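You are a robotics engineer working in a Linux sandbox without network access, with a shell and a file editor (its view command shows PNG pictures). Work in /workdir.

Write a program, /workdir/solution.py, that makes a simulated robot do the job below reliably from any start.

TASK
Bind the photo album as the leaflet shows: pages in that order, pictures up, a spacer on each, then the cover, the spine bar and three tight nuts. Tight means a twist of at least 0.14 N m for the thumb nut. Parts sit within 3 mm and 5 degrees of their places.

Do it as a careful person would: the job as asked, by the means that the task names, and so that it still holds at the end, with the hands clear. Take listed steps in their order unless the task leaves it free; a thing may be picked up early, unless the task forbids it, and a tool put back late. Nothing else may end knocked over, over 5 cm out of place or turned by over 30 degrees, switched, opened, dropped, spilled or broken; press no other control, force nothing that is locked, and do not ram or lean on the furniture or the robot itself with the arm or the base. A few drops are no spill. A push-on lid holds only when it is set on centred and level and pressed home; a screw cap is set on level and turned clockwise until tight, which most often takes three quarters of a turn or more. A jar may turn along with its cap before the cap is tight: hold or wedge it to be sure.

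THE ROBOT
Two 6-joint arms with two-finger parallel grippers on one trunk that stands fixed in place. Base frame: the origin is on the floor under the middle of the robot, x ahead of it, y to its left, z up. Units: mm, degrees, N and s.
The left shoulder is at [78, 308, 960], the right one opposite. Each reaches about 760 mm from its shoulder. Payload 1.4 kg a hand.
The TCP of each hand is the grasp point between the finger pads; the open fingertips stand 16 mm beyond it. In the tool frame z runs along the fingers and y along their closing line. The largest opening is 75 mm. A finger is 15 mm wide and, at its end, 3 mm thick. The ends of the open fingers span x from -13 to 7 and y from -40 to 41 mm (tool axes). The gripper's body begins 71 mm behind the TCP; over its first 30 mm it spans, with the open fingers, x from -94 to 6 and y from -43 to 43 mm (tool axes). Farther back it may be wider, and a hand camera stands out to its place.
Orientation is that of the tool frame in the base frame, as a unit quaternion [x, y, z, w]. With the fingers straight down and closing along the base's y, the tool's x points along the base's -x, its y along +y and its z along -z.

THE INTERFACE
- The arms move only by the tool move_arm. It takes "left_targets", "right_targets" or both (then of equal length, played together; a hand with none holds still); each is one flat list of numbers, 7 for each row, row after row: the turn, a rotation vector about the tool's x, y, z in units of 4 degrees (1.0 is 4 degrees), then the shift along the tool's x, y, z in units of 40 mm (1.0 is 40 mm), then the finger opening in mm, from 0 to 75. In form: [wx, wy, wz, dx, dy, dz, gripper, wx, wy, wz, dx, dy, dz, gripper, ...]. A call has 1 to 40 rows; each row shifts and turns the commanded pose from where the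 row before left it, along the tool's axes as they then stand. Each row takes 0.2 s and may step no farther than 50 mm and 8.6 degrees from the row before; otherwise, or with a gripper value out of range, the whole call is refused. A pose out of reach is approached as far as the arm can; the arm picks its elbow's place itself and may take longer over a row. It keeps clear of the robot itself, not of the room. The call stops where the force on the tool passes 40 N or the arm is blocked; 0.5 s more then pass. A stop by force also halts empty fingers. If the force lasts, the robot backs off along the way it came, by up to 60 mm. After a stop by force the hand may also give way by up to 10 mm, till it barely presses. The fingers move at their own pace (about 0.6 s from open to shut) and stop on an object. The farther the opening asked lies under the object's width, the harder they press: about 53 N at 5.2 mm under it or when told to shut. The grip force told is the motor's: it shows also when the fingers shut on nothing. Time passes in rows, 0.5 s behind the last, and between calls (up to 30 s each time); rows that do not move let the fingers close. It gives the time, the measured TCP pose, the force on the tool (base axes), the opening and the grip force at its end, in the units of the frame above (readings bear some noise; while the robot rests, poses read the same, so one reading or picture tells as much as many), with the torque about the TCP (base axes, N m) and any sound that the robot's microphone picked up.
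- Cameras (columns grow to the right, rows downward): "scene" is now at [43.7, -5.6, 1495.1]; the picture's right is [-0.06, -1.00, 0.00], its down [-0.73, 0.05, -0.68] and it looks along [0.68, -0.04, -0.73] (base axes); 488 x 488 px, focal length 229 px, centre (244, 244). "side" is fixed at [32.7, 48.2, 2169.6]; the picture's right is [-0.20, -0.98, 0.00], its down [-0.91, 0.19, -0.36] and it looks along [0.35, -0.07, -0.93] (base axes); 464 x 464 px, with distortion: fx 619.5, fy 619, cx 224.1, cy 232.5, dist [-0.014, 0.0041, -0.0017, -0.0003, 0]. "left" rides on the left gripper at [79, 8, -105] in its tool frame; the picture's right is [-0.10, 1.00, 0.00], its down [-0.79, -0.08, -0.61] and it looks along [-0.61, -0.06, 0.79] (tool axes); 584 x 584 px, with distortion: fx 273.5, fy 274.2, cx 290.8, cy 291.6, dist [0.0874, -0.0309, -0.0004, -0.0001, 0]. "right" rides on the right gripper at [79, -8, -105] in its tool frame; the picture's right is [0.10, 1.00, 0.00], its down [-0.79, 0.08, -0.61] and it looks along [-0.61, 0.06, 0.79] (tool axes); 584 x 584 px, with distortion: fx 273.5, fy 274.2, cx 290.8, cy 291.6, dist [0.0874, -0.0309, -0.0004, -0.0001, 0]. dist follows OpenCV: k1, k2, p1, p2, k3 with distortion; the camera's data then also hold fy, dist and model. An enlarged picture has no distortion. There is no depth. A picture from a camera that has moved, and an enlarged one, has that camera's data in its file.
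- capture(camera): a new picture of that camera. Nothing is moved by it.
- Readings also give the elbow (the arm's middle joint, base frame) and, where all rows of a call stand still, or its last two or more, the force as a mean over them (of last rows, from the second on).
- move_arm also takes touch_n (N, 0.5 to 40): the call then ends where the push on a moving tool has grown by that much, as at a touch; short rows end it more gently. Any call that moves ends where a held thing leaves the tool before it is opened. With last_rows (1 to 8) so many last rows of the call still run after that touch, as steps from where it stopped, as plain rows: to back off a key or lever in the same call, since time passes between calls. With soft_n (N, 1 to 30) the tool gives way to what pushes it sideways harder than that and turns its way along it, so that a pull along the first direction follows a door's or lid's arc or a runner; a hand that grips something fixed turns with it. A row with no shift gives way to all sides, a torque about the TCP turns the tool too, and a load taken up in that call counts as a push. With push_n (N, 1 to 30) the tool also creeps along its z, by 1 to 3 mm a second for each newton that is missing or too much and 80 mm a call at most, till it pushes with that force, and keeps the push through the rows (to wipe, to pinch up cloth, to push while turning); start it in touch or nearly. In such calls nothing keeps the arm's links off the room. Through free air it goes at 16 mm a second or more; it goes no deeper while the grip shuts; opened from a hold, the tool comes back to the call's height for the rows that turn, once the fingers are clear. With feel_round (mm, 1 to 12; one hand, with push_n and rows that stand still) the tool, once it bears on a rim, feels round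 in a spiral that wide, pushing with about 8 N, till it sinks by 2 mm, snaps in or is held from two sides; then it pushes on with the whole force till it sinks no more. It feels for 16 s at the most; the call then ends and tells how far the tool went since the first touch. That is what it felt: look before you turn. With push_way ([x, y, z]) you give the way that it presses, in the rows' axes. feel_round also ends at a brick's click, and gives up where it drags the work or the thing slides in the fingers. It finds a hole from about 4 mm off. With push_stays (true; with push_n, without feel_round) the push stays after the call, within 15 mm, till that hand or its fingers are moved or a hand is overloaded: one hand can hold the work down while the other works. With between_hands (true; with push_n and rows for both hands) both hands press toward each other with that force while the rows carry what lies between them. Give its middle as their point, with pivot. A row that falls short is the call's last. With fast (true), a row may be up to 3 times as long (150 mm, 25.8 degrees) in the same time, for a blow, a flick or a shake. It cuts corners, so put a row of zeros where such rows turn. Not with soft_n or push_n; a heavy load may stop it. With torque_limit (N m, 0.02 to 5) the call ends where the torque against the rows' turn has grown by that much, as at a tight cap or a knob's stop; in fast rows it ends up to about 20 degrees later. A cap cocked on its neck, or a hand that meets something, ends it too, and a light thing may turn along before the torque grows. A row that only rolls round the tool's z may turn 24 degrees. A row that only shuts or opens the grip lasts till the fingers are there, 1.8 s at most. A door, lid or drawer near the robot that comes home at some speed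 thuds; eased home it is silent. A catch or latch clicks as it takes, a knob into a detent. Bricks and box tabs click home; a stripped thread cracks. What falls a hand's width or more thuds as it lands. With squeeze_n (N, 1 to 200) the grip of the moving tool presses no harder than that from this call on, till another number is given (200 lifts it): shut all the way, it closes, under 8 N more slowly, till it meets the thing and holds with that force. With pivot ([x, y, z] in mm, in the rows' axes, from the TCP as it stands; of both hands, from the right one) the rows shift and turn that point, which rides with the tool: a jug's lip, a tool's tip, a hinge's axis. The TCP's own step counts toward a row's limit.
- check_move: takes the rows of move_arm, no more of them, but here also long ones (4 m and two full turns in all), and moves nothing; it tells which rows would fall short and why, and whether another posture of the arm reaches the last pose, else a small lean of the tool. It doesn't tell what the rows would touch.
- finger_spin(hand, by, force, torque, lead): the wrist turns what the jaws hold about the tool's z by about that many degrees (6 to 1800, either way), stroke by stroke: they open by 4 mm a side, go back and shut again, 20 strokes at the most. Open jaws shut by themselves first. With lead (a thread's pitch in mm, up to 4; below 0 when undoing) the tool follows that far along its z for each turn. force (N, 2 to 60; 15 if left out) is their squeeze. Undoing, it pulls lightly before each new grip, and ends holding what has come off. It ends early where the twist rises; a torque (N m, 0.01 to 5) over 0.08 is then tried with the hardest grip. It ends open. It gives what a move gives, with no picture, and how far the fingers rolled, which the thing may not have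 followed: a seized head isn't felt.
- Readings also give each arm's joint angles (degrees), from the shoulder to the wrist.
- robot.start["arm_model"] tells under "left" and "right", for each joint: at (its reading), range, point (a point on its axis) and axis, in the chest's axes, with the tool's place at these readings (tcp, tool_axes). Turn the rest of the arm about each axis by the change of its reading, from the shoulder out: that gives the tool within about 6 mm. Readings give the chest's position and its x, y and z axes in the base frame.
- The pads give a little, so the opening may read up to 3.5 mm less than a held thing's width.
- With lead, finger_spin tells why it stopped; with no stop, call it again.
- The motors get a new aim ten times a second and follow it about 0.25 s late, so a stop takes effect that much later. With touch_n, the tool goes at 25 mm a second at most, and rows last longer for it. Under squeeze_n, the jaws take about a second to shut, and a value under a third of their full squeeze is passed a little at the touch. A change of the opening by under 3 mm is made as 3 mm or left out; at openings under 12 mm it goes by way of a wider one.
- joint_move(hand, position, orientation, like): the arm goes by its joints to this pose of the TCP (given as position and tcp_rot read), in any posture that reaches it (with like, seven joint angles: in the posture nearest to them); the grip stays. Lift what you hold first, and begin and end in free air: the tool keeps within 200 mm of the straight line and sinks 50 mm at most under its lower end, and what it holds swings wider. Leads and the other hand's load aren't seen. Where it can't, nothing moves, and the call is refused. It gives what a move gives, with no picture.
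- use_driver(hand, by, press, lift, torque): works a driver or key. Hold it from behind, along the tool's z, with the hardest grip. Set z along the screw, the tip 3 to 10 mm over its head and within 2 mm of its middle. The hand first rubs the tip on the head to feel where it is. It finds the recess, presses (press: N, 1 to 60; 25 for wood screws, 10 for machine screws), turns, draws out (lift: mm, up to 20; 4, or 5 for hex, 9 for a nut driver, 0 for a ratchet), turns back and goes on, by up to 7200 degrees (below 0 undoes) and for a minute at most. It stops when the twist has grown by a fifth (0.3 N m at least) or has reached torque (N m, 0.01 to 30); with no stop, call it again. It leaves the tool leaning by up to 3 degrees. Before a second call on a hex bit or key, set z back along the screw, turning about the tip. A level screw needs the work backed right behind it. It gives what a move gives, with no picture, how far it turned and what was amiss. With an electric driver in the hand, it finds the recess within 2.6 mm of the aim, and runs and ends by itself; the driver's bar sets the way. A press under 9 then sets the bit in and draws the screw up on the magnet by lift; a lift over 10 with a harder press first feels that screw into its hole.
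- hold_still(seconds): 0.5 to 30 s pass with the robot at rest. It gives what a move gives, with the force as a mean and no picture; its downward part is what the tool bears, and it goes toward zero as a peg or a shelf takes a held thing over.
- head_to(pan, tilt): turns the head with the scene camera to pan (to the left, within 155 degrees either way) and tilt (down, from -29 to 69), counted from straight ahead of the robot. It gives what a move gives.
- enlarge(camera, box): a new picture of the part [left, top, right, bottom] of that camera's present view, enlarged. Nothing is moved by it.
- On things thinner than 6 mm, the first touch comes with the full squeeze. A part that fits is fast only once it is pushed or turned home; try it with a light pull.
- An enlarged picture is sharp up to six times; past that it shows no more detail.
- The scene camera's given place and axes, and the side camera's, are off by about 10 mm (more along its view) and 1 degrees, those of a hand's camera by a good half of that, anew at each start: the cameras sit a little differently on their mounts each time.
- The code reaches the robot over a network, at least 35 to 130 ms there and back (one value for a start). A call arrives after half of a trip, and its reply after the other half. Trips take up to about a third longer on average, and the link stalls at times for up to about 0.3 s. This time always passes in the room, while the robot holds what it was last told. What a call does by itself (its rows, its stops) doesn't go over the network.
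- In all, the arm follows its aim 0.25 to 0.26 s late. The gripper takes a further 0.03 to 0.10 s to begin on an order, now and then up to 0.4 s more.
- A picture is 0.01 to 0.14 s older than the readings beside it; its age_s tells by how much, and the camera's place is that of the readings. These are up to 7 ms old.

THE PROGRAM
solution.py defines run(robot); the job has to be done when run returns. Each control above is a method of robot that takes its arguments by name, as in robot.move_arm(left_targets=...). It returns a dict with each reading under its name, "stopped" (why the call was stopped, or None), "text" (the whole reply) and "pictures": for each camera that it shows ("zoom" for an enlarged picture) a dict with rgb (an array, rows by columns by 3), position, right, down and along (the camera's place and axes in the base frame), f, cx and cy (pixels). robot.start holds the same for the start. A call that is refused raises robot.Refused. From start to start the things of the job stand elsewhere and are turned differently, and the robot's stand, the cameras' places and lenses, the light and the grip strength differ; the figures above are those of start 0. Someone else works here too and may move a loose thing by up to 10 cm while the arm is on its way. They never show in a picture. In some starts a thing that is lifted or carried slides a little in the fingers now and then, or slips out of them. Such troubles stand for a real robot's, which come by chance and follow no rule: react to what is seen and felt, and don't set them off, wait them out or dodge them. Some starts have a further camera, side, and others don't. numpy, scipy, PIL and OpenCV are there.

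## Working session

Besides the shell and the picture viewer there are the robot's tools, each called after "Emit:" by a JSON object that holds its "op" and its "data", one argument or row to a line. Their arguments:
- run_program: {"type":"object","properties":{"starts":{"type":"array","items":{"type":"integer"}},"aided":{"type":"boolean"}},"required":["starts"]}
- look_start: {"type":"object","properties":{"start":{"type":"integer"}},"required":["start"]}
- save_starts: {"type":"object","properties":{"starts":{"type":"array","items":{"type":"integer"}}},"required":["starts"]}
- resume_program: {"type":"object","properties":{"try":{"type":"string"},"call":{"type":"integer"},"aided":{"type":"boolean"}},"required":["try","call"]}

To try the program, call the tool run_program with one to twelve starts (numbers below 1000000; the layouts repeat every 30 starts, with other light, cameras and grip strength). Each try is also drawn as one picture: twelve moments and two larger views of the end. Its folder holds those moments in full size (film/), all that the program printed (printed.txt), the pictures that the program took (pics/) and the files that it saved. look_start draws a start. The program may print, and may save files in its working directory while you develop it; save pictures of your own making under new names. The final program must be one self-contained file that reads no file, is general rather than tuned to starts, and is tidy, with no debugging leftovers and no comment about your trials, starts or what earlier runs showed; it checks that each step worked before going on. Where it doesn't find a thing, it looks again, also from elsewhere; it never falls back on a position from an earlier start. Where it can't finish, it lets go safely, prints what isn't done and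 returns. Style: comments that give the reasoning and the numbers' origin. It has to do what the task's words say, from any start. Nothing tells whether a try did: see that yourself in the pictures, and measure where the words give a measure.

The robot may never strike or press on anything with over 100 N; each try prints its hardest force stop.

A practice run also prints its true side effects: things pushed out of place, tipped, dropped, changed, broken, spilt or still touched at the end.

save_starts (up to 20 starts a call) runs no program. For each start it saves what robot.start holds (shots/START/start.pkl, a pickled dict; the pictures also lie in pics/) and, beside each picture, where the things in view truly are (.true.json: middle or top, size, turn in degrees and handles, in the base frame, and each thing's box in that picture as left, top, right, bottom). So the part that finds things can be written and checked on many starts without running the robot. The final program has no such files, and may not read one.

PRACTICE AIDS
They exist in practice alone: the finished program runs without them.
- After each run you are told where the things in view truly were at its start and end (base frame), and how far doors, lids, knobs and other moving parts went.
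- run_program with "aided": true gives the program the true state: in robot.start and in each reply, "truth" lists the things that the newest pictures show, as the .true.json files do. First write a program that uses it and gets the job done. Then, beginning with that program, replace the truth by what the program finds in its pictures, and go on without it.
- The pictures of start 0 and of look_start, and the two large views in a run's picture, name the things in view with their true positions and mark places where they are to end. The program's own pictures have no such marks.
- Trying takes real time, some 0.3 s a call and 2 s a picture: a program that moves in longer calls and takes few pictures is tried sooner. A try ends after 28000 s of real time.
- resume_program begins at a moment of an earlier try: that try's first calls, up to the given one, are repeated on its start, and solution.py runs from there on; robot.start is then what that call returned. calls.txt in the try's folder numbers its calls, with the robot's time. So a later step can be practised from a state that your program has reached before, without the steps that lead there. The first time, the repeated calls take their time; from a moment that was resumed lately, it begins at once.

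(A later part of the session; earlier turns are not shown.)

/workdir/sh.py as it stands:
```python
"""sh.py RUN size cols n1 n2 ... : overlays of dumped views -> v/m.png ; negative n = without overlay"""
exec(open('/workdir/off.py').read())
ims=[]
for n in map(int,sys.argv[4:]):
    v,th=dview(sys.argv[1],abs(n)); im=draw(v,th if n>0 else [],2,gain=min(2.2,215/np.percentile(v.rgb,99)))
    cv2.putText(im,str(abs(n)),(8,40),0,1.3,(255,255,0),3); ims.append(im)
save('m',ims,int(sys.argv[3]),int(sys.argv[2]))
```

Emit:
{"op": "run_program", "data": {
  "starts": [232,56,30,50],
  "aided": true
}}

```text
start 232: the program ran to its end; ended at 469 s after 381 calls; force stops 0; side effects: none; picture: runs/050_start232/film.png
truly, at the start (base frame, mm): purple album page middle [520.0, -295.0, 824.0], turned 90.0 degrees; spacer strip middle [530.0, 123.0, 756.0], turned -90.0 degrees; blue album page middle [520.0, -397.0, 824.0], turned 90.0 degrees; spacer strip middle [530.0, 167.0, 756.0], turned -90.0 degrees; green album page middle [520.0, -227.0, 824.0], turned 90.0 degrees; spacer strip middle [530.0, 211.0, 756.0], turned -90.0 degrees; yellow album page middle [520.0, -363.0, 824.0], turned 90.0 degrees; spacer strip middle [530.0, 255.0, 756.0], turned -90.0 degrees; orange album page middle [520.0, -431.0, 824.0], turned 90.0 degrees; spacer strip middle [530.0, 299.0, 756.0], turned -90.0 degrees; red album page middle [520.0, -261.0, 824.0], turned 90.0 degrees; spacer strip middle [530.0, 343.0, 756.0], turned -90.0 degrees; album front cover middle [520.0, -330.0, 818.0], turned 90.0 degrees; spine bar middle [530.0, 387.0, 758.0], turned -90.0 degrees; thumb nut middle [328.0, 233.0, 747.0], turned -136.0 degrees; thumb nut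 middle [471.0, -89.0, 747.0], turned 175.0 degrees
truly, at the end (base frame, mm): purple album page middle [528.0, -39.0, 782.0], turned -180.0 degrees; spacer strip middle [530.0, 123.0, 756.0], turned -90.0 degrees; blue album page middle [520.0, -397.0, 824.0], turned 90.0 degrees; spacer strip middle [530.0, 167.0, 756.0], turned -90.0 degrees; green album page middle [520.0, -227.0, 824.0], turned 90.0 degrees; spacer strip middle [530.0, 211.0, 756.0], turned -90.0 degrees; yellow album page middle [520.0, -363.0, 824.0], turned 90.0 degrees; spacer strip middle [530.0, 255.0, 756.0], turned -90.0 degrees; orange album page middle [520.0, -431.0, 824.0], turned 90.0 degrees; spacer strip middle [594.0, -40.0, 792.0], turned -179.0 degrees; red album page middle [520.0, -261.0, 824.0], turned 90.0 degrees; spacer strip middle [594.0, -40.0, 783.0], turned -180.0 degrees; album front cover middle [520.0, -330.0, 818.0], turned 90.0 degrees; spine bar middle [594.0, -39.0, 788.0], turned -180.0 degrees; thumb nut middle [328.0, 233.0, 747.0], turned -136.0 degrees; thumb nut middle [358.0, 131.0, 747.0], turned -168.0 degrees
Trying again: a nut is not where it was put.
Trying again: the spine bar cannot be made out in the hand.
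Trying again: test.
Trying again: test.

start 56: the program ran to its end; ended at 331 s after 272 calls; force stops 0; side effects: none; picture: runs/050_start56/film.png
truly, at the start (base frame, mm): purple album page middle [520.0, -295.0, 824.0], turned 90.0 degrees; spacer strip middle [530.0, 123.0, 756.0], turned -90.0 degrees; blue album page middle [520.0, -397.0, 824.0], turned 90.0 degrees; spacer strip middle [530.0, 167.0, 756.0], turned -90.0 degrees; green album page middle [520.0, -227.0, 824.0], turned 90.0 degrees; spacer strip middle [530.0, 211.0, 756.0], turned -90.0 degrees; yellow album page middle [520.0, -363.0, 824.0], turned 90.0 degrees; spacer strip middle [530.0, 255.0, 756.0], turned -90.0 degrees; orange album page middle [520.0, -431.0, 824.0], turned 90.0 degrees; spacer strip middle [530.0, 299.0, 756.0], turned -90.0 degrees; red album page middle [520.0, -261.0, 824.0], turned 90.0 degrees; spacer strip middle [530.0, 343.0, 756.0], turned -90.0 degrees; album front cover middle [520.0, -330.0, 818.0], turned 90.0 degrees; spine bar middle [530.0, 387.0, 758.0], turned -90.0 degrees; thumb nut middle [443.0, 54.0, 747.0], turned 46.0 degrees; thumb nut middle [404.0, 111.0, 747.0], turned 139.0 degrees
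truly, at the end (base frame, mm): purple album page middle [528.0, -39.0, 782.0], turned -180.0 degrees; spacer strip middle [530.0, 123.0, 756.0], turned -90.0 degrees; blue album page middle [520.0, -397.0, 824.0], turned 90.0 degrees; spacer strip middle [530.0, 167.0, 756.0], turned -90.0 degrees; green album page middle [520.0, -227.0, 824.0], turned 90.0 degrees; spacer strip middle [530.0, 211.0, 756.0], turned -90.0 degrees; yellow album page middle [520.0, -363.0, 824.0], turned 90.0 degrees; spacer strip middle [530.0, 255.0, 756.0], turned -90.0 degrees; orange album page middle [520.0, -431.0, 824.0], turned 90.0 degrees; spacer strip middle [354.0, -192.0, 741.0], turned 179.0 degrees; red album page middle [520.0, -261.0, 824.0], turned 90.0 degrees; spacer strip middle [594.0, -41.0, 783.0], turned -180.0 degrees; album front cover middle [520.0, -330.0, 818.0], turned 90.0 degrees; spine bar middle [595.0, -40.0, 788.0], turned -180.0 degrees; thumb nut middle [328.0, -12.0, 747.0], turned 15.0 degrees; thumb nut middle [404.0, 111.0, 747.0], turned 139.0 degrees
Trying again: test.
Trying again: test.
Trying again: the left arm cannot reach far enough.
Trying again: the left arm cannot reach far enough.
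Giving up, as the left arm cannot reach far enough. Not done: spacer (4 of 5 parts), spacer (5 of 5 parts), the right nut, the left nut, the middle nut, the last check of the nuts.

start 30: the program ran to its end; ended at 372 s after 267 calls; force stops 0; side effects: none; picture: runs/050_start30/film.png
truly, at the start (base frame, mm): purple album page middle [520.0, -295.0, 824.0], turned 90.0 degrees; spacer strip middle [530.0, 123.0, 756.0], turned -90.0 degrees; blue album page middle [520.0, -397.0, 824.0], turned 90.0 degrees; spacer strip middle [530.0, 167.0, 756.0], turned -90.0 degrees; green album page middle [520.0, -227.0, 824.0], turned 90.0 degrees; spacer strip middle [530.0, 211.0, 756.0], turned -90.0 degrees; yellow album page middle [520.0, -363.0, 824.0], turned 90.0 degrees; spacer strip middle [530.0, 255.0, 756.0], turned -90.0 degrees; orange album page middle [520.0, -431.0, 824.0], turned 90.0 degrees; spacer strip middle [530.0, 299.0, 756.0], turned -90.0 degrees; red album page middle [520.0, -261.0, 824.0], turned 90.0 degrees; spacer strip middle [530.0, 343.0, 756.0], turned -90.0 degrees; album front cover middle [520.0, -330.0, 818.0], turned 90.0 degrees; spine bar middle [530.0, 387.0, 758.0], turned -90.0 degrees; thumb nut middle [469.0, -88.0, 747.0], turned -44.0 degrees; thumb nut middle [392.0, -51.0, 747.0], turned -168.0 degrees
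truly, at the end (base frame, mm): purple album page middle [529.0, -39.0, 782.0], turned -179.0 degrees; spacer strip middle [530.0, 124.0, 756.0], turned -90.0 degrees; blue album page middle [520.0, -397.0, 824.0], turned 90.0 degrees; spacer strip middle [530.0, 167.0, 756.0], turned -90.0 degrees; green album page middle [520.0, -227.0, 824.0], turned 90.0 degrees; spacer strip middle [530.0, 211.0, 756.0], turned -90.0 degrees; yellow album page middle [520.0, -363.0, 824.0], turned 90.0 degrees; spacer strip middle [530.0, 255.0, 756.0], turned -90.0 degrees; orange album page middle [520.0, -431.0, 824.0], turned 90.0 degrees; spacer strip middle [362.0, -190.0, 741.0], turned -179.0 degrees; red album page middle [520.0, -261.0, 824.0], turned 90.0 degrees; spacer strip middle [595.0, -39.0, 783.0], turned -180.0 degrees; album front cover middle [520.0, -330.0, 818.0], turned 90.0 degrees; spine bar middle [594.0, -39.0, 788.0], turned -180.0 degrees; thumb nut middle [328.0, -39.0, 747.0], turned -177.0 degrees; thumb nut middle [392.0, -51.0, 747.0], turned -168.0 degrees
Trying again: test.
Trying again: test.
Trying again: the left arm cannot reach far enough.
Trying again: the left arm cannot reach far enough.
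Giving up, as the left arm cannot reach far enough. Not done: spacer (4 of 5 parts), spacer (5 of 5 parts), the right nut, the left nut, the middle nut, the last check of the nuts.

start 50: the program ran to its end; ended at 296 s after 247 calls; force stops 0; side effects: none; picture: runs/050_start50/film.png
truly, at the start (base frame, mm): purple album page middle [520.0, -295.0, 824.0], turned 90.0 degrees; spacer strip middle [530.0, 123.0, 756.0], turned -90.0 degrees; blue album page middle [520.0, -397.0, 824.0], turned 90.0 degrees; spacer strip middle [530.0, 167.0, 756.0], turned -90.0 degrees; green album page middle [520.0, -227.0, 824.0], turned 90.0 degrees; spacer strip middle [530.0, 211.0, 756.0], turned -90.0 degrees; yellow album page middle [520.0, -363.0, 824.0], turned 90.0 degrees; spacer strip middle [530.0, 255.0, 756.0], turned -90.0 degrees; orange album page middle [520.0, -431.0, 824.0], turned 90.0 degrees; spacer strip middle [530.0, 299.0, 756.0], turned -90.0 degrees; red album page middle [520.0, -261.0, 824.0], turned 90.0 degrees; spacer strip middle [530.0, 343.0, 756.0], turned -90.0 degrees; album front cover middle [520.0, -330.0, 818.0], turned 90.0 degrees; spine bar middle [530.0, 387.0, 758.0], turned -90.0 degrees; thumb nut middle [391.0, 143.0, 747.0], turned -119.0 degrees; thumb nut middle [347.0, -42.0, 747.0], turned -90.0 degrees
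truly, at the end (base frame, mm): purple album page middle [528.0, -39.0, 782.0], turned -180.0 degrees; spacer strip middle [530.0, 123.0, 756.0], turned -90.0 degrees; blue album page middle [520.0, -397.0, 824.0], turned 90.0 degrees; spacer strip middle [530.0, 167.0, 756.0], turned -90.0 degrees; green album page middle [520.0, -227.0, 824.0], turned 90.0 degrees; spacer strip middle [530.0, 211.0, 756.0], turned -90.0 degrees; yellow album page middle [520.0, -363.0, 824.0], turned 90.0 degrees; spacer strip middle [530.0, 255.0, 756.0], turned -90.0 degrees; orange album page middle [520.0, -431.0, 824.0], turned 90.0 degrees; spacer strip middle [361.0, -190.0, 741.0], turned -179.0 degrees; red album page middle [520.0, -261.0, 824.0], turned 90.0 degrees; spacer strip middle [594.0, -40.0, 783.0], turned -180.0 degrees; album front cover middle [520.0, -330.0, 818.0], turned 90.0 degrees; spine bar middle [593.0, -39.0, 788.0], turned -180.0 degrees; thumb nut middle [391.0, 143.0, 747.0], turned -119.0 degrees; thumb nut middle [347.0, -42.0, 747.0], turned -90.0 degrees
Trying again: test.
Trying again: test.
Trying again: the left arm cannot reach far enough.
Trying again: the left arm cannot reach far enough.
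Giving up, as the left arm cannot reach far enough. Not done: spacer (4 of 5 parts), spacer (5 of 5 parts), the right nut, the left nut, the middle nut, the last check of the nuts.
```

```bash
cd /workdir; ./lg 050_start56 | grep -A1 ANCHOR | head; ./lg 050_start56 | sed -n '/=== PART 3/,$p' | grep -v '^ *[~^]*$' | cut -c1-200 | head -120
```

```text
ANCHOR left [-2.34  3.72  0.45 -4.02 -1.99 -5.  ]
  then [-0.17  0.29 -0.23  0.2  -0.12  0.12]
--
ANCHOR right [-3.85 -5.41  7.42 -4.08 -1.67 -2.12]
  then [-0.12  0.16 -0.    0.25 -0.2  -0.22]
=== PART 3 spacer clock 279.8 call 218
way spacer [  0. -24.  11.] [ -9.55 -41.89   3.67] [  0. -10.  -0.] 7.5
  locate spacer [0.55] [ 0.92  0.01 -0.07  0.91 -1.62 -0.53] [0.12 0.09 0.05 0.19 0.13 0.19] #95
  locate spacer [0.83] [-0.06  0.03 -0.05 -0.2  -0.05  0.18] [0.38 0.14 0.07 0.35 0.06 0.26] #96
at grasp [ 0.07 -0.04 -0.25  0.25 -0.77 -0.16] [ 0.  -0.2  0.7]
shut 21.3 9.6 [ 0.06  0.04 -0.16 -0.13 -0.13 -0.56] [-1.  -0.7  1.4]
lifted 21.3 [-0.3  0.7 -1.7]
TROUBLE Traceback (most recent call last):
  File "solution.py", line 2000, in persist
    return step(attempt > 0)
  File "solution.py", line 2141, in stack
    _stack(bench, part, again)
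  File "solution.py", line 1573, in stack
    thread(bench, part)
  File "solution.py", line 2149, in thread
    raise Trouble('test')
<run_path>.Trouble: test
 #97
TROUBLE Traceback (most recent call last):
  File "solution.py", line 2000, in persist
    return step(attempt > 0)
  File "solution.py", line 2141, in stack
    _stack(bench, part, again)
  File "solution.py", line 1573, in stack
    thread(bench, part)
  File "solution.py", line 2149, in thread
    raise Trouble('test')
<run_path>.Trouble: test
 #98
  locate spacer [0.72] [ 1.4   7.24  0.43  1.58 -0.77 -3.8 ] [1.   1.09 0.46 1.33 0.7  3.02] #99
  locate spacer [0.7] [-4.12  7.55  1.66  0.69 -0.17 -1.75] [1.04 1.09 0.49 1.36 0.73 3.1 ] #100
  locate spacer [0.66] [ 3.06  7.29 -2.8   0.8   1.24 -1.89] [1.61 1.11 0.71 1.37 1.03 3.13] #101
  locate spacer [0.3] [ 0.01 -0.1  -0.24  0.01  0.12 -0.42] [2.76 0.99 0.35 2.41 0.79 3.56] #102
  locate spacer [0.35] [ 0.09 -0.27  0.41  1.12 -0.48  0.19] [2.95 2.83 0.79 2.4  0.83 3.61] #103
  locate spacer [0.37] [ 0.13  0.87 -1.38 -4.86  0.4  -1.67] [2.71 1.02 0.49 2.34 0.79 3.54] #104
  locate spacer [0.5] [-0.02 -1.27 -1.12 -3.93 -0.31 -0.86] [2.78 1.11 0.34 2.6  0.8  3.49] #105
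  locate spacer [0.45] [-0.    0.07  0.03 -1.49  0.47 -0.78] [2.54 1.05 0.46 2.69 0.76 3.51] #106
  locate spacer [0.29] [ 0.2   0.56 -1.06 -3.12 -0.04 -1.19] [2.94 2.88 0.81 2.7  0.8  3.52] #107
  locate spacer [0.47] [-0.01  1.31 -0.61  3.3   1.44  1.3 ] [2.64 1.23 0.45 2.64 1.1  3.43] #108
  locate spacer [0.46] [ 0.77 -0.47  0.93 -1.33  1.86  0.04] [2.57 0.82 0.42 2.57 1.11 3.45] #109
  locate spacer [0.27] [ 0.11  1.52 -1.32 -3.55  1.32 -1.06] [2.91 1.79 0.8  2.6  1.15 3.41] #110
  locate spacer [0.] [0. 0. 0. 0. 0. 0.] [3. 3. 2. 4. 6. 4.] #111
  locate spacer [0.76] [-5.11 -0.45  2.72  1.22  0.03  1.02] [1.89 2.99 1.57 2.58 6.   3.08] #112
  locate spacer [0.74] [ 3.36 -0.51 -1.78  1.23  0.04  1.03] [1.89 2.98 1.57 2.58 6.   3.08] #113
  locate spacer [0.] [0. 0. 0. 0. 0. 0.] [3. 3. 2. 6. 4. 4.] #114
  locate spacer [0.] [0. 0. 0. 0. 0. 0.] [3. 3. 2. 6. 4. 4.] #115
  locate spacer [0.] [0. 0. 0. 0. 0. 0.] [3. 3. 2. 6. 4. 4.] #116
way spacer [  0. -24.  11.] [  0. -35.   0.] [ 0.  0. -0.] -99.0
TROUBLE Traceback (most recent call last):
  File "solution.py", line 2000, in persist
    return step(attempt > 0)
  File "solution.py", line 2141, in stack
    _stack(bench, part, again)
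  File "solution.py", line 1567, in stack
    fetch(bench, left, part, part.way.grip)
  File "solution.py", line 1365, in fetch
    bench.travel(arm, shift(*approach) @ part.T @ grip)
  File "solution.py", line 1012, in travel
    raise Trouble(f'the {arm.side} arm cannot reach far enough')
<run_path>.Trouble: the left arm cannot reach far enough
 #117
  locate spacer [0.72] [ 1.36  7.38  0.41  1.37 -0.73 -3.32] [1.01 1.09 0.46 1.34 0.7  3.04] #118
  locate spacer [0.71] [-4.16  7.57  1.64  0.69 -0.15 -1.74] [1.04 1.09 0.49 1.37 0.73 3.11] #119
  locate spacer [0.66] [ 4.24  7.23 -2.19  1.28  1.54 -2.95] [1.55 1.1  0.68 1.37 1.   3.13] #120
  locate spacer [0.] [0. 0. 0. 0. 0. 0.] [3. 3. 2. 6. 4. 4.] #121
  locate spacer [0.] [0. 0. 0. 0. 0. 0.] [3. 3. 2. 6. 4. 4.] #122
  locate spacer [0.] [0. 0. 0. 0. 0. 0.] [3. 3. 2. 6. 4. 4.] #123
  locate spacer [0.3] [ 0.08 -0.19 -0.23 -0.1   0.09 -0.36] [2.77 0.98 0.35 2.41 0.79 3.56] #124
  locate spacer [0.34] [ 0.11 -0.24  0.43  1.   -0.49  0.19] [2.95 2.82 0.79 2.39 0.83 3.61] #125
  locate spacer [0.36] [ 0.1   1.24 -1.32 -4.44  0.42 -1.7 ] [2.77 1.11 0.48 2.38 0.79 3.54] #126
  locate spacer [0.] [0. 0. 0. 0. 0. 0.] [3. 3. 2. 4. 6. 4.] #127
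  locate spacer [0.76] [-5.09 -0.45  2.71  1.25  0.04  1.04] [1.89 2.99 1.57 2.58 6.   3.08] #128
  locate spacer [0.75] [ 3.35 -0.51 -1.78  1.25  0.04  1.05] [1.89 2.98 1.57 2.58 6.   3.08] #129
  locate spacer [0.] [0. 0. 0. 0. 0. 0.] [3.   3.   2.   5.98 4.04 4.  ] #130
  locate spacer [0.] [0. 0. 0. 0. 0. 0.] [3.   3.   2.   5.98 4.04 4.  ] #131
  locate spacer [0.] [0. 0. 0. 0. 0. 0.] [3.   3.   2.   5.98 4.04 4.  ] #132
  locate spacer [0.] [0. 0. 0. 0. 0. 0.] [3. 3. 2. 6. 4. 4.] #133
  locate spacer [0.] [0. 0. 0. 0. 0. 0.] [3. 3. 2. 6. 4. 4.] #134
  locate spacer [0.] [-0.27  1.28  0.95 -0.17  0.92 -0.63] [3. 3. 2. 6. 4. 4.] #135
way spacer [  0. -24.  11.] [  0. -35.   0.] [ 0.  0. -0.] -99.0
TROUBLE Traceback (most recent call last):
  File "solution.py", line 2000, in persist
    return step(attempt > 0)
  File "solution.py", line 2141, in stack
    _stack(bench, part, again)
  File "solution.py", line 1567, in stack
    fetch(bench, left, part, part.way.grip)
  File "solution.py", line 1365, in fetch
    bench.travel(arm, shift(*approach) @ part.T @ grip)
  File "solution.py", line 1012, in travel
    raise Trouble(f'the {arm.side} arm cannot reach far enough')
<run_path>.Trouble: the left arm cannot reach far enough
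 #136
  locate spacer [0.72] [ 1.36  7.36  0.41  1.47 -0.75 -3.53] [1.01 1.09 0.46 1.33 0.7  3.03] #137
  locate spacer [0.71] [-4.09  7.58  1.68  0.69 -0.17 -1.75] [1.04 1.09 0.49 1.37 0.73 3.11] #138
  locate spacer [0.71] [ 6.01  6.91 -1.23  2.1  -1.48 -4.98] [1.16 1.09 0.51 1.27 0.63 2.88] #139
  locate spacer [0.76] [ 0.34  0.03 -0.18 -0.34  0.   -0.28] [1.93 2.99 1.58 2.59 6.   3.09] #140
  locate spacer [0.] [-3.37 -0.39  1.8  -0.38  0.01 -0.31] [3. 3. 2. 4. 6. 4.] #141
  locate spacer [0.68] [ 4.02 -0.26 -2.14 -0.81 -0.01 -0.68] [2.07 2.99 1.63 2.68 6.   3.14] #142
  locate spacer [0.] [0. 0. 0. 0. 0. 0.] [3. 3. 2. 6. 4. 4.] #143
  locate spacer [0.] [0. 0. 0. 0. 0. 0.] [3. 3. 2. 6. 4. 4.] #144
  locate spacer [0.] [0. 0. 0. 0. 0. 0.] [3. 3. 2. 6. 4. 4.] #145
  locate spacer [0.] [0. 0. 0. 0. 0. 0.] [3.   3.   2.   5.98 4.04 4.  ] #146
  locate spacer [0.] [0. 0. 0. 0. 0. 0.] [3.   3.   2.   5.98 4.04 4.  ] #147
  locate spacer [0.] [0. 0. 0. 0. 0. 0.] [3.   3.   2.   5.98 4.04 4.  ] #148
  locate spacer [0.] [0. 0. 0. 0. 0. 0.] [3. 3. 2. 6. 4. 4.] #149
  locate spacer [0.] [0. 0. 0. 0. 0. 0.] [3. 3. 2. 6. 4. 4.] #150
  locate spacer [0.] [0. 0. 0. 0. 0. 0.] [3. 3. 2. 6. 4. 4.] #151
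  locate spacer [0.72] [-0.01  0.68  0.42  0.01 -0.5   0.36] [2.99 2.04 1.47 6.   2.36 3.24] #152
  locate spacer [0.65] [-0.35 -2.38 -1.43 -0.01  0.24 -0.18] [2.98 2.27 1.61 6.   2.6  3.31] #153
  locate spacer [0.73] [-0.44  4.42  2.71  0.01 -0.49  0.36] [2.99 2.04 1.48 6.   2.36 3.25] #154
way spacer [  0. -24.  11.] [  0. -35.   0.] [ 0.  0. -0.] -99.0
TROUBLE Traceback (most recent call last):
  File "solution.py", line 2000, in persist
    return step(attempt > 0)
  File "solution.py", line 2141, in stack
    _stack(bench, part, again)
  File "solution.py", line 1567, in stack
    fetch(bench, left, part, part.way.grip)
  File "solution.py", line 1365, in fetch
```

```bash
cd /workdir; ./lg 050_start232 | grep -E "ANCHOR|then|STEEPER|^way|Trouble:|ASTRAY|PART|relay|locate spine" | cut -c1-200; ./lg 050_start232 | sed -n '/=== PART 3/,$p' | grep -E "locate|high|hover|seen|low|shut|grasp"| cut -c1-200
```

```text
  locate spine bar [0.44] [-0.    0.01 -0.07 -0.78 -0.78 -0.02] [0.1  0.1  0.2  0.4  0.21 0.2 ] #7
ASTRAY left 49 [  2.58   1.65   2.08  -7.2  -11.52  19.35] [-32.8    1.92 104.19  82.26  92.18 -30.28] [-35.   5. 105.  78.  90. -35.]
ANCHOR left [-2.3   3.08  0.81 -4.26 -2.18 -4.72]
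  then [-0.02  0.02 -0.22  0.26 -0.28 -0.09]
ASTRAY right 52 [-0.27  2.24  2.28 24.9  -5.22  7.36] [-41.3   10.4   97.81  81.68  91.61 -43.21] [-45.   5. 105.  78.  90. -45.]
ANCHOR right [-3.8  -5.4   7.19 -3.68 -1.61 -1.79]
  then [-0.04 -0.14  0.19  0.12 -0.08 -0.09]
relay [-121.8   -49.26  -40.  ] left 1.9 0 12 [-45.   0.  10.] -> [-240.  175.  -40.] 7.8 15
    relay(bench, nut, bench.arms)
  File "solution.py", line 1747, in relay
<run_path>.Trouble: a nut is not where it was put
ASTRAY left 83 [  2.69   1.19   2.09  -5.7  -12.52  19.65] [-32.59   1.62 104.27  81.97  91.92 -30.08] [-35.   5. 105.  78.  90. -35.]
ANCHOR left [-2.52  3.38  0.73 -3.97 -1.92 -4.92]
  then [-0.13 -0.39  0.3  -0.   -0.01 -0.19]
ASTRAY right 86 [-0.29  2.25  1.93 25.3  -6.72  7.76] [-41.49  10.61  97.48  81.7   91.68 -43.09] [-45.   5. 105.  78.  90. -45.]
ANCHOR right [-3.62 -5.61  7.52 -3.7  -1.68 -1.91]
  then [-0.25  0.04  0.23  0.   -0.18 -0.61]
=== PART 0 page clock 156.5 call 95
way page [-35.   77.    2.5] -156 [2. 0. 0.] 8.0
=== PART 1 spacer clock 235.1 call 143
way spacer [  0. -24.  11.] [ -9.55 -41.89   3.67] [  0. -10.  -0.] 7.2
=== PART 2 spine bar clock 270.3 call 174
way spine bar [  0. -24.  14.] [-14.32 -41.76   5.5 ] [ 0. -4. -0.] 7.3
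  locate spine bar [0.78] [ 0.05 -0.13  0.09  0.38  0.07 -0.3 ] [0.38 0.14 0.07 0.29 0.07 0.22] #82
ASTRAY left 182 [ -0.52   2.98  -0.3  -10.16  -2.24 -13.36] [ -6.85  28.59 119.58  -8.11  96.92 -15.99] [ -6.65  27.76 119.6  -10.06  97.41 -16.03]
  locate spine bar [0.76] [ 2.21 -1.35  0.67  1.71 -0.5  -0.14] [0.11 1.03 0.12 0.24 0.51 0.13] #84
  locate spine bar [0.59] [ 0.01  0.02 -0.    0.03  1.12  0.33] [0.19 0.2  0.18 0.19 0.37 0.36] #85
  locate spine bar [0.75] [ 0.05 -0.07  0.03 -0.06 -0.81 -0.28] [0.11 0.39 0.12 0.13 0.47 0.11] #87
  locate spine bar [0.57] [ 0.01  0.02 -0.    0.02  0.89  0.16] [0.19 0.2  0.18 0.19 0.32 0.35] #88
ASTRAY left 192 [  1.37   2.44   0.58  -7.     5.56 -10.9 ] [ 25.75  55.61  64.01  20.1   57.5  -60.88] [ 25.72  55.48  64.01  19.49  57.5  -60.77]
  locate spine bar [0.72] [ 6.54 -2.53  1.3  -0.56 -2.36  0.17] [0.14 0.8  0.27 0.37 0.75 0.16] #90
  locate spine bar [0.53] [ 0.01  0.01 -0.    0.02  2.19  0.13] [0.19 0.2  0.19 0.19 0.35 0.37] #91
  locate spine bar [0.85] [ 0.87 -0.61  0.5  -3.13 -2.43  5.55] [1.47 0.85 1.47 1.54 1.09 1.56] #93
  locate spine bar [0.16] [ 0.02 -0.   -0.03  0.01 -0.9   0.1 ] [0.19 0.2  0.19 0.19 0.74 0.44] #94
ASTRAY left 218 [  1.43   2.91   0.41 -10.36   3.15 -12.92] [ 23.21  57.27  64.97  15.18  48.8  -57.81] [ 23.09  57.5   64.57  14.89  48.83 -57.77]
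ASTRAY left 220 [  0.45   3.11  -0.81 -13.84  -0.04  -5.85] [ 22.9   57.89  64.58  14.78  47.82 -57.59] [ 22.97  58.45  64.71  13.64  49.   -57.51]
ASTRAY left 221 [  0.12   3.29  -1.17 -13.95  -0.58  -4.27] [ 22.79  58.32  63.51  15.89  47.5  -57.4 ] [ 22.92  58.79  64.06  13.81  49.14 -57.31]
ASTRAY left 222 [  0.01   3.44  -1.19 -15.39  -1.86  -4.07] [ 22.79  58.41  63.42  15.82  47.58 -57.  ] [ 22.75  59.13  63.42  14.09  49.18 -57.27]
ASTRAY left 223 [  0.02   3.45  -1.16 -15.85  -2.14  -3.47] [ 22.79  58.39  63.42  15.83  47.58 -56.99] [ 22.7   59.25  63.24  14.16  49.16 -57.29]
ASTRAY left 224 [ -0.19   3.45  -1.14 -15.69  -2.17  -4.08] [ 22.68  58.69  62.98  15.99  47.31 -57.07] [ 22.67  59.44  62.8   14.41  49.15 -57.3 ]
ASTRAY left 225 [  0.05   3.76  -1.34 -15.22  -3.44  -4.32] [ 22.67  58.68  62.98  16.    47.3  -57.1 ] [ 22.54  59.3   63.2   14.17  49.13 -57.34]
ASTRAY left 226 [  0.17   3.84  -1.09 -14.54  -0.69  -6.76] [ 22.76  58.83  63.03  15.92  47.6  -56.98] [ 22.63  59.3   63.19  14.07  49.25 -57.16]
ASTRAY left 227 [  0.02   3.55  -0.83 -13.68  -1.45  -3.55] [ 22.75  59.1   63.09  15.49  47.52 -56.9 ] [ 22.61  59.53  63.18  13.91  49.18 -57.27]
ASTRAY left 228 [ -0.28   3.35  -0.84 -12.31  -1.85  -2.05] [ 22.69  58.92  63.69  14.68  47.29 -56.91] [ 22.61  59.48  63.83  13.38  49.12 -57.35]
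ASTRAY left 229 [ -0.3    3.22  -0.85 -13.78  -0.48  -2.85] [ 22.77  59.05  63.4   15.01  47.3  -56.89] [ 22.66  59.79  63.22  13.61  49.18 -57.26]
ASTRAY left 230 [ -0.25   3.06  -1.08 -13.08  -4.61  -2.46] [ 22.68  59.07  63.39  15.    47.2  -57.02] [ 22.48  59.66  63.5   13.56  49.07 -57.41]
ASTRAY left 231 [ -0.11   3.46  -1.33 -12.92  -2.65  -4.64] [ 22.69  59.02  63.4   15.    47.21 -57.01] [ 22.56  59.41  64.02  13.18  49.2  -57.24]
ASTRAY left 232 [ -0.2    3.35  -1.59 -14.92  -3.54  -6.05] [ 22.67  59.09  63.41  14.91  47.21 -57.01] [ 22.52  59.5   63.74  13.33  49.23 -57.19]
ASTRAY left 233 [ -0.56   3.1   -1.62 -13.69  -6.3   -4.26] [ 22.59  58.8   64.18  13.98  47.   -56.99] [ 22.36  59.2   64.49  12.95  49.18 -57.27]
ASTRAY left 234 [ -0.38   3.46  -1.49 -13.88  -1.41  -6.51] [ 22.67  58.89  64.09  14.    47.1  -56.89] [ 22.51  59.27  64.32  12.87  49.36 -57.01]
  locate spine bar [0.25] [-0.07 -0.06 -0.42  1.72 -0.13 -0.24] [0.89 0.93 0.9  0.92 1.24 0.93] #96
<run_path>.Trouble: the spine bar cannot be made out in the hand
ASTRAY left 239 [  1.36   2.81   0.21  -7.39   4.6  -21.36] [ 22.81  57.99  62.71  17.62  46.87 -56.91] [ 22.66  57.12  62.73  17.13  47.   -56.93]
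ASTRAY left 240 [  1.33   2.83   0.62  -6.85   5.47 -18.9 ] [ 22.79  56.96  61.19  21.6   46.89 -56.68] [ 22.7   56.4   61.02  20.91  46.86 -56.93]
ASTRAY left 241 [  1.12   3.25   0.56  -6.1    6.07 -17.15] [ 22.98  56.33  62.34  20.02  48.8  -57.61] [ 23.07  55.52  62.44  19.04  48.76 -57.82]
  locate spine bar [0.86] [ 0.17 -9.31  0.2  -0.48  0.01 -0.06] [5.29 0.98 5.17 5.14 1.26 5.36] #99
  locate spine bar [0.1] [ 0.   -0.   -0.01 -0.02 -0.09 -0.22] [0.2  0.2  0.2  0.19 0.84 0.48] #100
  locate spine bar [0.86] [ 0.02 -0.03  0.01 -0.08 -0.07  0.12] [0.37 0.37 0.37 0.41 0.72 0.39] #102
  locate spine bar [0.11] [ 0.02 -0.   -0.02 -0.    0.52 -0.04] [0.19 0.2  0.19 0.19 1.09 0.44] #103
  locate spine bar [0.82] [-0.48  0.02  0.05 -0.16  0.05 -2.79] [0.83 0.66 0.89 0.9  0.92 0.82] #105
  locate spine bar [0.22] [-0.05  0.01  0.05  0.02  0.78  0.27] [0.18 0.2  0.17 0.19 0.57 0.36] #106
ASTRAY left 271 [  1.43   2.15   0.82  -4.     6.76 -13.46] [ 22.47  65.02  44.39  35.88  45.8  -55.8 ] [ 22.23  64.79  43.94  36.05  45.53 -56.31]
  locate spine bar [0.82] [ 0.01  0.01 -0.    0.02 -0.07 -0.11] [0.37 0.36 0.37 0.41 0.73 0.38] #108
  locate spine bar [0.22] [-0.   -0.    0.    0.01  0.14  0.09] [0.18 0.2  0.17 0.19 0.56 0.36] #109
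  locate spine bar [0.79] [-4.99 -0.36  0.37  2.01  0.24 -5.48] [0.15 1.06 0.2  0.22 0.6  0.12] #111
  locate spine bar [0.5] [ 0.07  0.02 -0.08 -0.    1.54 -0.22] [0.17 0.2  0.16 0.19 0.34 0.3 ] #112
ASTRAY left 297 [  1.56   2.06   0.93  -3.09   7.98 -12.21] [ 23.53  68.99  32.1   48.    49.93 -58.61] [ 23.54  68.83  32.08  47.46  49.83 -58.4 ]
ASTRAY left 298 [  1.43   1.74   0.73  -2.46   7.21 -12.09] [ 23.66  68.5   34.78  45.28  49.82 -58.21] [ 23.56  68.71  34.11  45.53  49.84 -58.39]
  locate spine bar [0.78] [-0.21 -0.06  0.02 -0.02 -1.08  0.05] [0.1  0.37 0.14 0.14 0.49 0.1 ] #114
  locate spine bar [0.55] [ 0.1   0.03 -0.1   0.05  1.53  0.44] [0.17 0.2  0.16 0.19 0.35 0.29] #115
  locate spine bar [0.75] [ 1.7  -0.12  0.37 -0.12 -2.05 -0.29] [0.13 0.72 0.17 0.24 0.57 0.12] #117
  locate spine bar [0.56] [ 0.12  0.03 -0.13  0.04  2.3   0.3 ] [0.17 0.2  0.16 0.19 0.32 0.3 ] #118
  locate spine bar [0.79] [ 0.05 -0.75  0.04  0.06  0.46  0.11] [0.5  1.11 0.38 0.39 0.23 0.51] #119
=== PART 3 spacer clock 386.6 call 313
way spacer [  0. -24.  11.] [ -9.55 -41.89   3.67] [  0. -10.  -0.] 8.0
<run_path>.Trouble: test
<run_path>.Trouble: test
way spacer [  0. -24.  11.] [ -7.64 -41.93   2.93] [ 0. -8. -0.] 5.6
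STEEPER -99.0 3.5 [ -1.99 -12.     0.21]
ANCHOR left [ 0.09 -1.1   1.08 -0.62  0.5   0.21]
  then [-0.03 -0.02 -0.19  0.23 -0.38 -0.29]
=== PART 4 spacer clock 468.4 call 381
  locate spacer [0.6] [-0.02 -0.01 -0.1   0.53 -1.23 -0.73] [0.13 0.1  0.06 0.19 0.13 0.18] #120
  locate spacer [0.84] [ 0.04 -0.04  0.02  0.13  0.01 -0.13] [0.38 0.14 0.07 0.31 0.06 0.23] #121
at grasp [ 0.33  0.13 -0.06  0.07  0.56  0.1 ] [-0.9  0.9  3.7]
shut 21.2 12.1 [ 0.26 -0.04 -0.12  0.53  0.29  0.12] [-1.5  0.   1.7]
  locate spacer [0.68] [ 1.4   6.68  1.05  1.96 -1.7  -3.  ] [0.99 1.22 0.46 1.42 0.77 3.18] #124
  locate spacer [0.67] [-4.59  6.81  1.97  1.27 -1.17 -1.44] [0.98 1.21 0.47 1.43 0.79 3.21] #125
  locate spacer [0.65] [ 3.73  6.71 -1.78  1.7  -0.43 -2.33] [1.53 1.2  0.69 1.44 1.03 3.23] #126
  locate spacer [0.] [0. 0. 0. 0. 0. 0.] [3. 3. 2. 4. 6. 4.] #127
  locate spacer [0.] [-1.8  -0.18  0.96 -0.63  0.03 -0.53] [3. 3. 2. 4. 6. 4.] #128
  locate spacer [0.] [ 2.28 -0.18 -1.28 -1.33 -1.97 -0.96] [3. 3. 2. 4. 6. 4.] #129
  locate spacer [0.45] [ 0.16  1.62 -0.53  2.03 -0.8   0.21] [2.79 1.16 0.36 2.69 0.74 3.5 ] #130
  locate spacer [0.49] [ 0.29 -1.76  0.18 -1.3  -0.71 -0.24] [2.75 1.17 0.41 2.71 0.74 3.53] #131
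  locate spacer [0.36] [ 0.48  0.85 -1.86  0.63 -0.76  0.06] [2.95 2.88 0.77 2.73 0.75 3.54] #132
  locate spacer [0.29] [-1.08  0.86  0.12 -1.71  1.16 -1.27] [2.75 0.91 0.4  2.53 1.06 3.42] #133
  locate spacer [0.47] [ 0.45 -2.12  0.35 -1.23  1.26  0.25] [2.68 1.11 0.48 2.64 1.04 3.47] #134
  locate spacer [0.27] [-0.11  1.25 -1.07 -5.11  0.78 -1.82] [2.9  2.14 0.89 2.65 1.11 3.43] #135
  locate spacer [0.] [0. 0. 0. 0. 0. 0.] [3. 3. 2. 6. 4. 4.] #136
  locate spacer [0.] [0. 0. 0. 0. 0. 0.] [3. 3. 2. 6. 4. 4.] #137
  locate spacer [0.] [0. 0. 0. 0. 0. 0.] [3. 3. 2. 6. 4. 4.] #138
  locate spacer [0.] [0. 0. 0. 0. 0. 0.] [3.   3.   2.   6.   4.01 4.  ] #139
  locate spacer [0.] [0. 0. 0. 0. 0. 0.] [3.   3.   2.   6.   4.01 4.  ] #140
  locate spacer [0.] [0. 0. 0. 0. 0. 0.] [3.   3.   2.   6.   4.01 4.  ] #141
  locate spacer [0.76] [-1.   -0.   -0.58  0.54  0.08 -4.54] [0.19 0.52 0.07 0.59 0.41 0.37] #142
  locate spacer [0.79] [-0.2  -0.02  0.   -0.01 -0.17 -0.07] [0.17 0.4  0.07 0.06 0.41 0.29] #143
at grasp [-0.19 -0.12 -0.08  0.25 -1.23  0.94] [-2.8  3.4  2.5]
shut 21.2 10.4 [ 0.07  0.26 -0.38 -1.2  -0.49  1.01] [ 0.1 -1.3  0.9]
  locate spacer [0.69] [-0.24 -6.31 -0.35 -0.98 -0.55 -1.4 ] [0.13 1.19 0.12 0.32 0.54 0.19] #145
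  locate spacer [0.77] [ 0.   -0.   -0.01  0.03  0.87  0.48] [0.17 0.2  0.16 0.19 0.28 0.28] #146
high holes [ 0.77  1.46 79.48  0.47  1.46 79.88  0.16  1.46 80.27] F [-4.5  1.4 -1. ] q [ 26.  62.  42.  43.  60. -62.] open 21.2
  locate spacer [0.68] [ 0.01 -0.04  0.   -0.09 -0.69 -0.41] [0.12 0.38 0.11 0.14 0.45 0.16] #148
  locate spacer [0.73] [ 0.01 -0.02 -0.02  0.    0.58  0.1 ] [0.17 0.2  0.16 0.19 0.27 0.28] #149
hover holes [-0.86  0.54 55.66 -0.77  0.57 57.59 -0.67  0.6  59.53] F [-3.2  0.8  0.5] q [ 26.  64.  42.  41.  58. -60.] open 21.2
  locate spacer [0.76] [ 0.5  -0.03  0.33 -0.03 -0.84 -0.05] [0.13 0.75 0.11 0.23 0.5  0.17] #151
  locate spacer [0.71] [-0.04 -0.02  0.05  0.    1.11  0.06] [0.17 0.2  0.16 0.19 0.28 0.29] #152
seen holes [-0.31  0.27 37.41 -0.07  0.29 38.96  0.18  0.31 40.52] F [ 3.7 -2.2  0.7] q [ 26.  65.  45.  37.  58. -61.] open 21.2
low 13 holes [ 0.03 -0.06 16.38  0.23 -0.03 18.18  0.43 -0.   19.98] F [ 1.8 -0.7  1.6] q [ 26.  66.  47.  34.  57. -60.] open 21.2
  locate spacer [0.79] [-0.52 -3.    0.02 -0.04 -0.08 -0.23] [0.5  1.01 0.38 0.39 0.21 0.5 ] #153
```

```bash
cd /workdir; rm -f v/m.png; python sh.py 050_start56 500 3 99 112 152; grep -n "^def align" -A62 src/c_vision.py; grep -n "class Fit" -A12 src/c_vision.py
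```

```text
191:def align(views, things, centre, spread, rounds=1, guess=np.zeros(6)):
192-    """Moves things as one rigid body onto the edges in the views, from a guess on; spread is the doubt about centre."""
193-    prior, root = np.linalg.inv(spread), np.linalg.cholesky(spread)
194-    random = np.random.default_rng(0)
195-    centre = np.asarray(centre, float)
196-    move = motion(guess, centre)
197-    for scale in [0.6 ** k for k in range(rounds)] + [0.15, 0]:
198-        moved, middle = [(shape, move @ T) for shape, T in things], apply(move, centre)
199-        outlines = [outline(view, moved) for view in views]
200-        if sum(len(P) for P, _ in outlines) < 12:
201-            return Fit(move, 0.0, [0.0] * len(views), spread)
202-        probes = [probe(view, P, D, middle, scale * root) for view, (P, D) in zip(views, outlines) if len(P)]
203-        J, where, weight = map(np.vstack, zip(*probes))
204-        pull = prior, offset(move @ shift(*centre), shift(*centre))
205-        width = max(scale * np.median(np.linalg.norm(J @ root, axis=1)) / 4, 1.5)
206-        starts = [np.zeros(6)]
207-        if scale > 0.15:
208-            # Repeated edges make false minima: try many motions and follow up the best of them.
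209-            trials = random.normal(size=(4000, 6)) @ root.T * scale
210-            some = random.permutation(len(J))[:300]
211-            grid = np.arange(-40, 41) * width / 2
212-            table = (weight[some, :, None] * np.exp(-0.5 * ((where[some, :, None] - grid) / width) ** 2)).max(1)
213-            cell = np.clip(np.rint(trials @ J[some].T * 2 / width).astype(int) + 40, 0, 80)
214-            starts += list(trials[np.argsort(-table[np.arange(len(some)), cell].sum(1))[:20]])
215-        widths = np.r_[np.geomspace(width, 1.0, 10), 1.0, 1.0]
216-        x, trust, H = max((settle(J, where, weight, x, pull, widths) for x in starts),
217-                          key=lambda r: r[1].sum() - 2 * (r[0] - pull[1]) @ prior @ (r[0] - pull[1]))
218-        move = motion(x, middle) @ move
219-    parts = np.split(trust, np.cumsum([len(P) for P, _ in outlines])[:-1])
220-    return Fit(move, trust.mean(), [p.sum() / max(len(p), 12) for p in parts], np.linalg.inv(H + prior))
221-
222-
223-def carry(views, move):
224-    """Corrects the pose of a camera's views; the arms, which are seen from it, go along."""
225-    for view in views:
226-        view.T = move @ view.T
227-        view.balls = np.c_[apply(move, view.balls[:, :3]), view.balls[:, 3]]
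228-
229-
230-def level(z, low, high, pitch):
231-    """A grid of points on the level z; rows run along x and columns along y."""
232-    x, y = (np.arange(a, b, pitch) for a, b in zip(low, high))
233-    return np.stack([*np.meshgrid(x, y, indexing='ij'), np.full((len(x), len(y)), z)], -1)
234-
235-
236-def redraw(views, X):
237-    """The views as one map of a grid of points, and which of these they show."""
238-    image, inside = np.zeros(X.shape, np.float32), np.zeros(X.shape[:2], bool)
239-    for view in views:
240-        u = view.px(X)
241-        shown = view.shows(u) & ((X - view.eye) @ view.T[:3, 2] > 20)
242-        image[shown] = sample(view.log, u)[shown]
243-        inside |= shown
244-    return image, inside
245-
246-
247-def search(views, shape, z, low, high, headings, pitch=2.0):
248-    """Where a flat pattern of lines along x and y best fits the level z: (score, pose), best first."""
249-    image, inside = redraw(views, level(z, low, high, pitch))
250-    image = cv2.GaussianBlur(image, (0, 0), 1.0)
251-    inside = cv2.erode(inside.astype(np.uint8), np.ones((7, 7), np.uint8))
252-    slopes = np.stack(np.gradient(image, axis=(0, 1)), -1) * inside[..., None, None]
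253-    half = int(np.linalg.norm(shape.rows[:, :2], axis=1).max() / pitch) + 1
178:class Fit(NamedTuple):
179-    move: np.ndarray      # the rigid motion that brings the things onto their edges
180-    quality: float        # the share of the predicted edge points that were found, 0 to 1
181-    qualities: list       # the same for each view
182-    spread: np.ndarray    # the covariance of the motion's six numbers
183-
184-
185-def doubt(degrees, mm, frame=np.eye(4)):
186-    """The covariance of a pose that is right within about so many degrees and millimetres, in a frame's axes."""
187-    root = np.kron(np.eye(2), frame[:3, :3]) * np.r_[np.broadcast_to(degrees, 3), np.broadcast_to(mm, 3)]
188-    return root @ root.T
189-
190-
```

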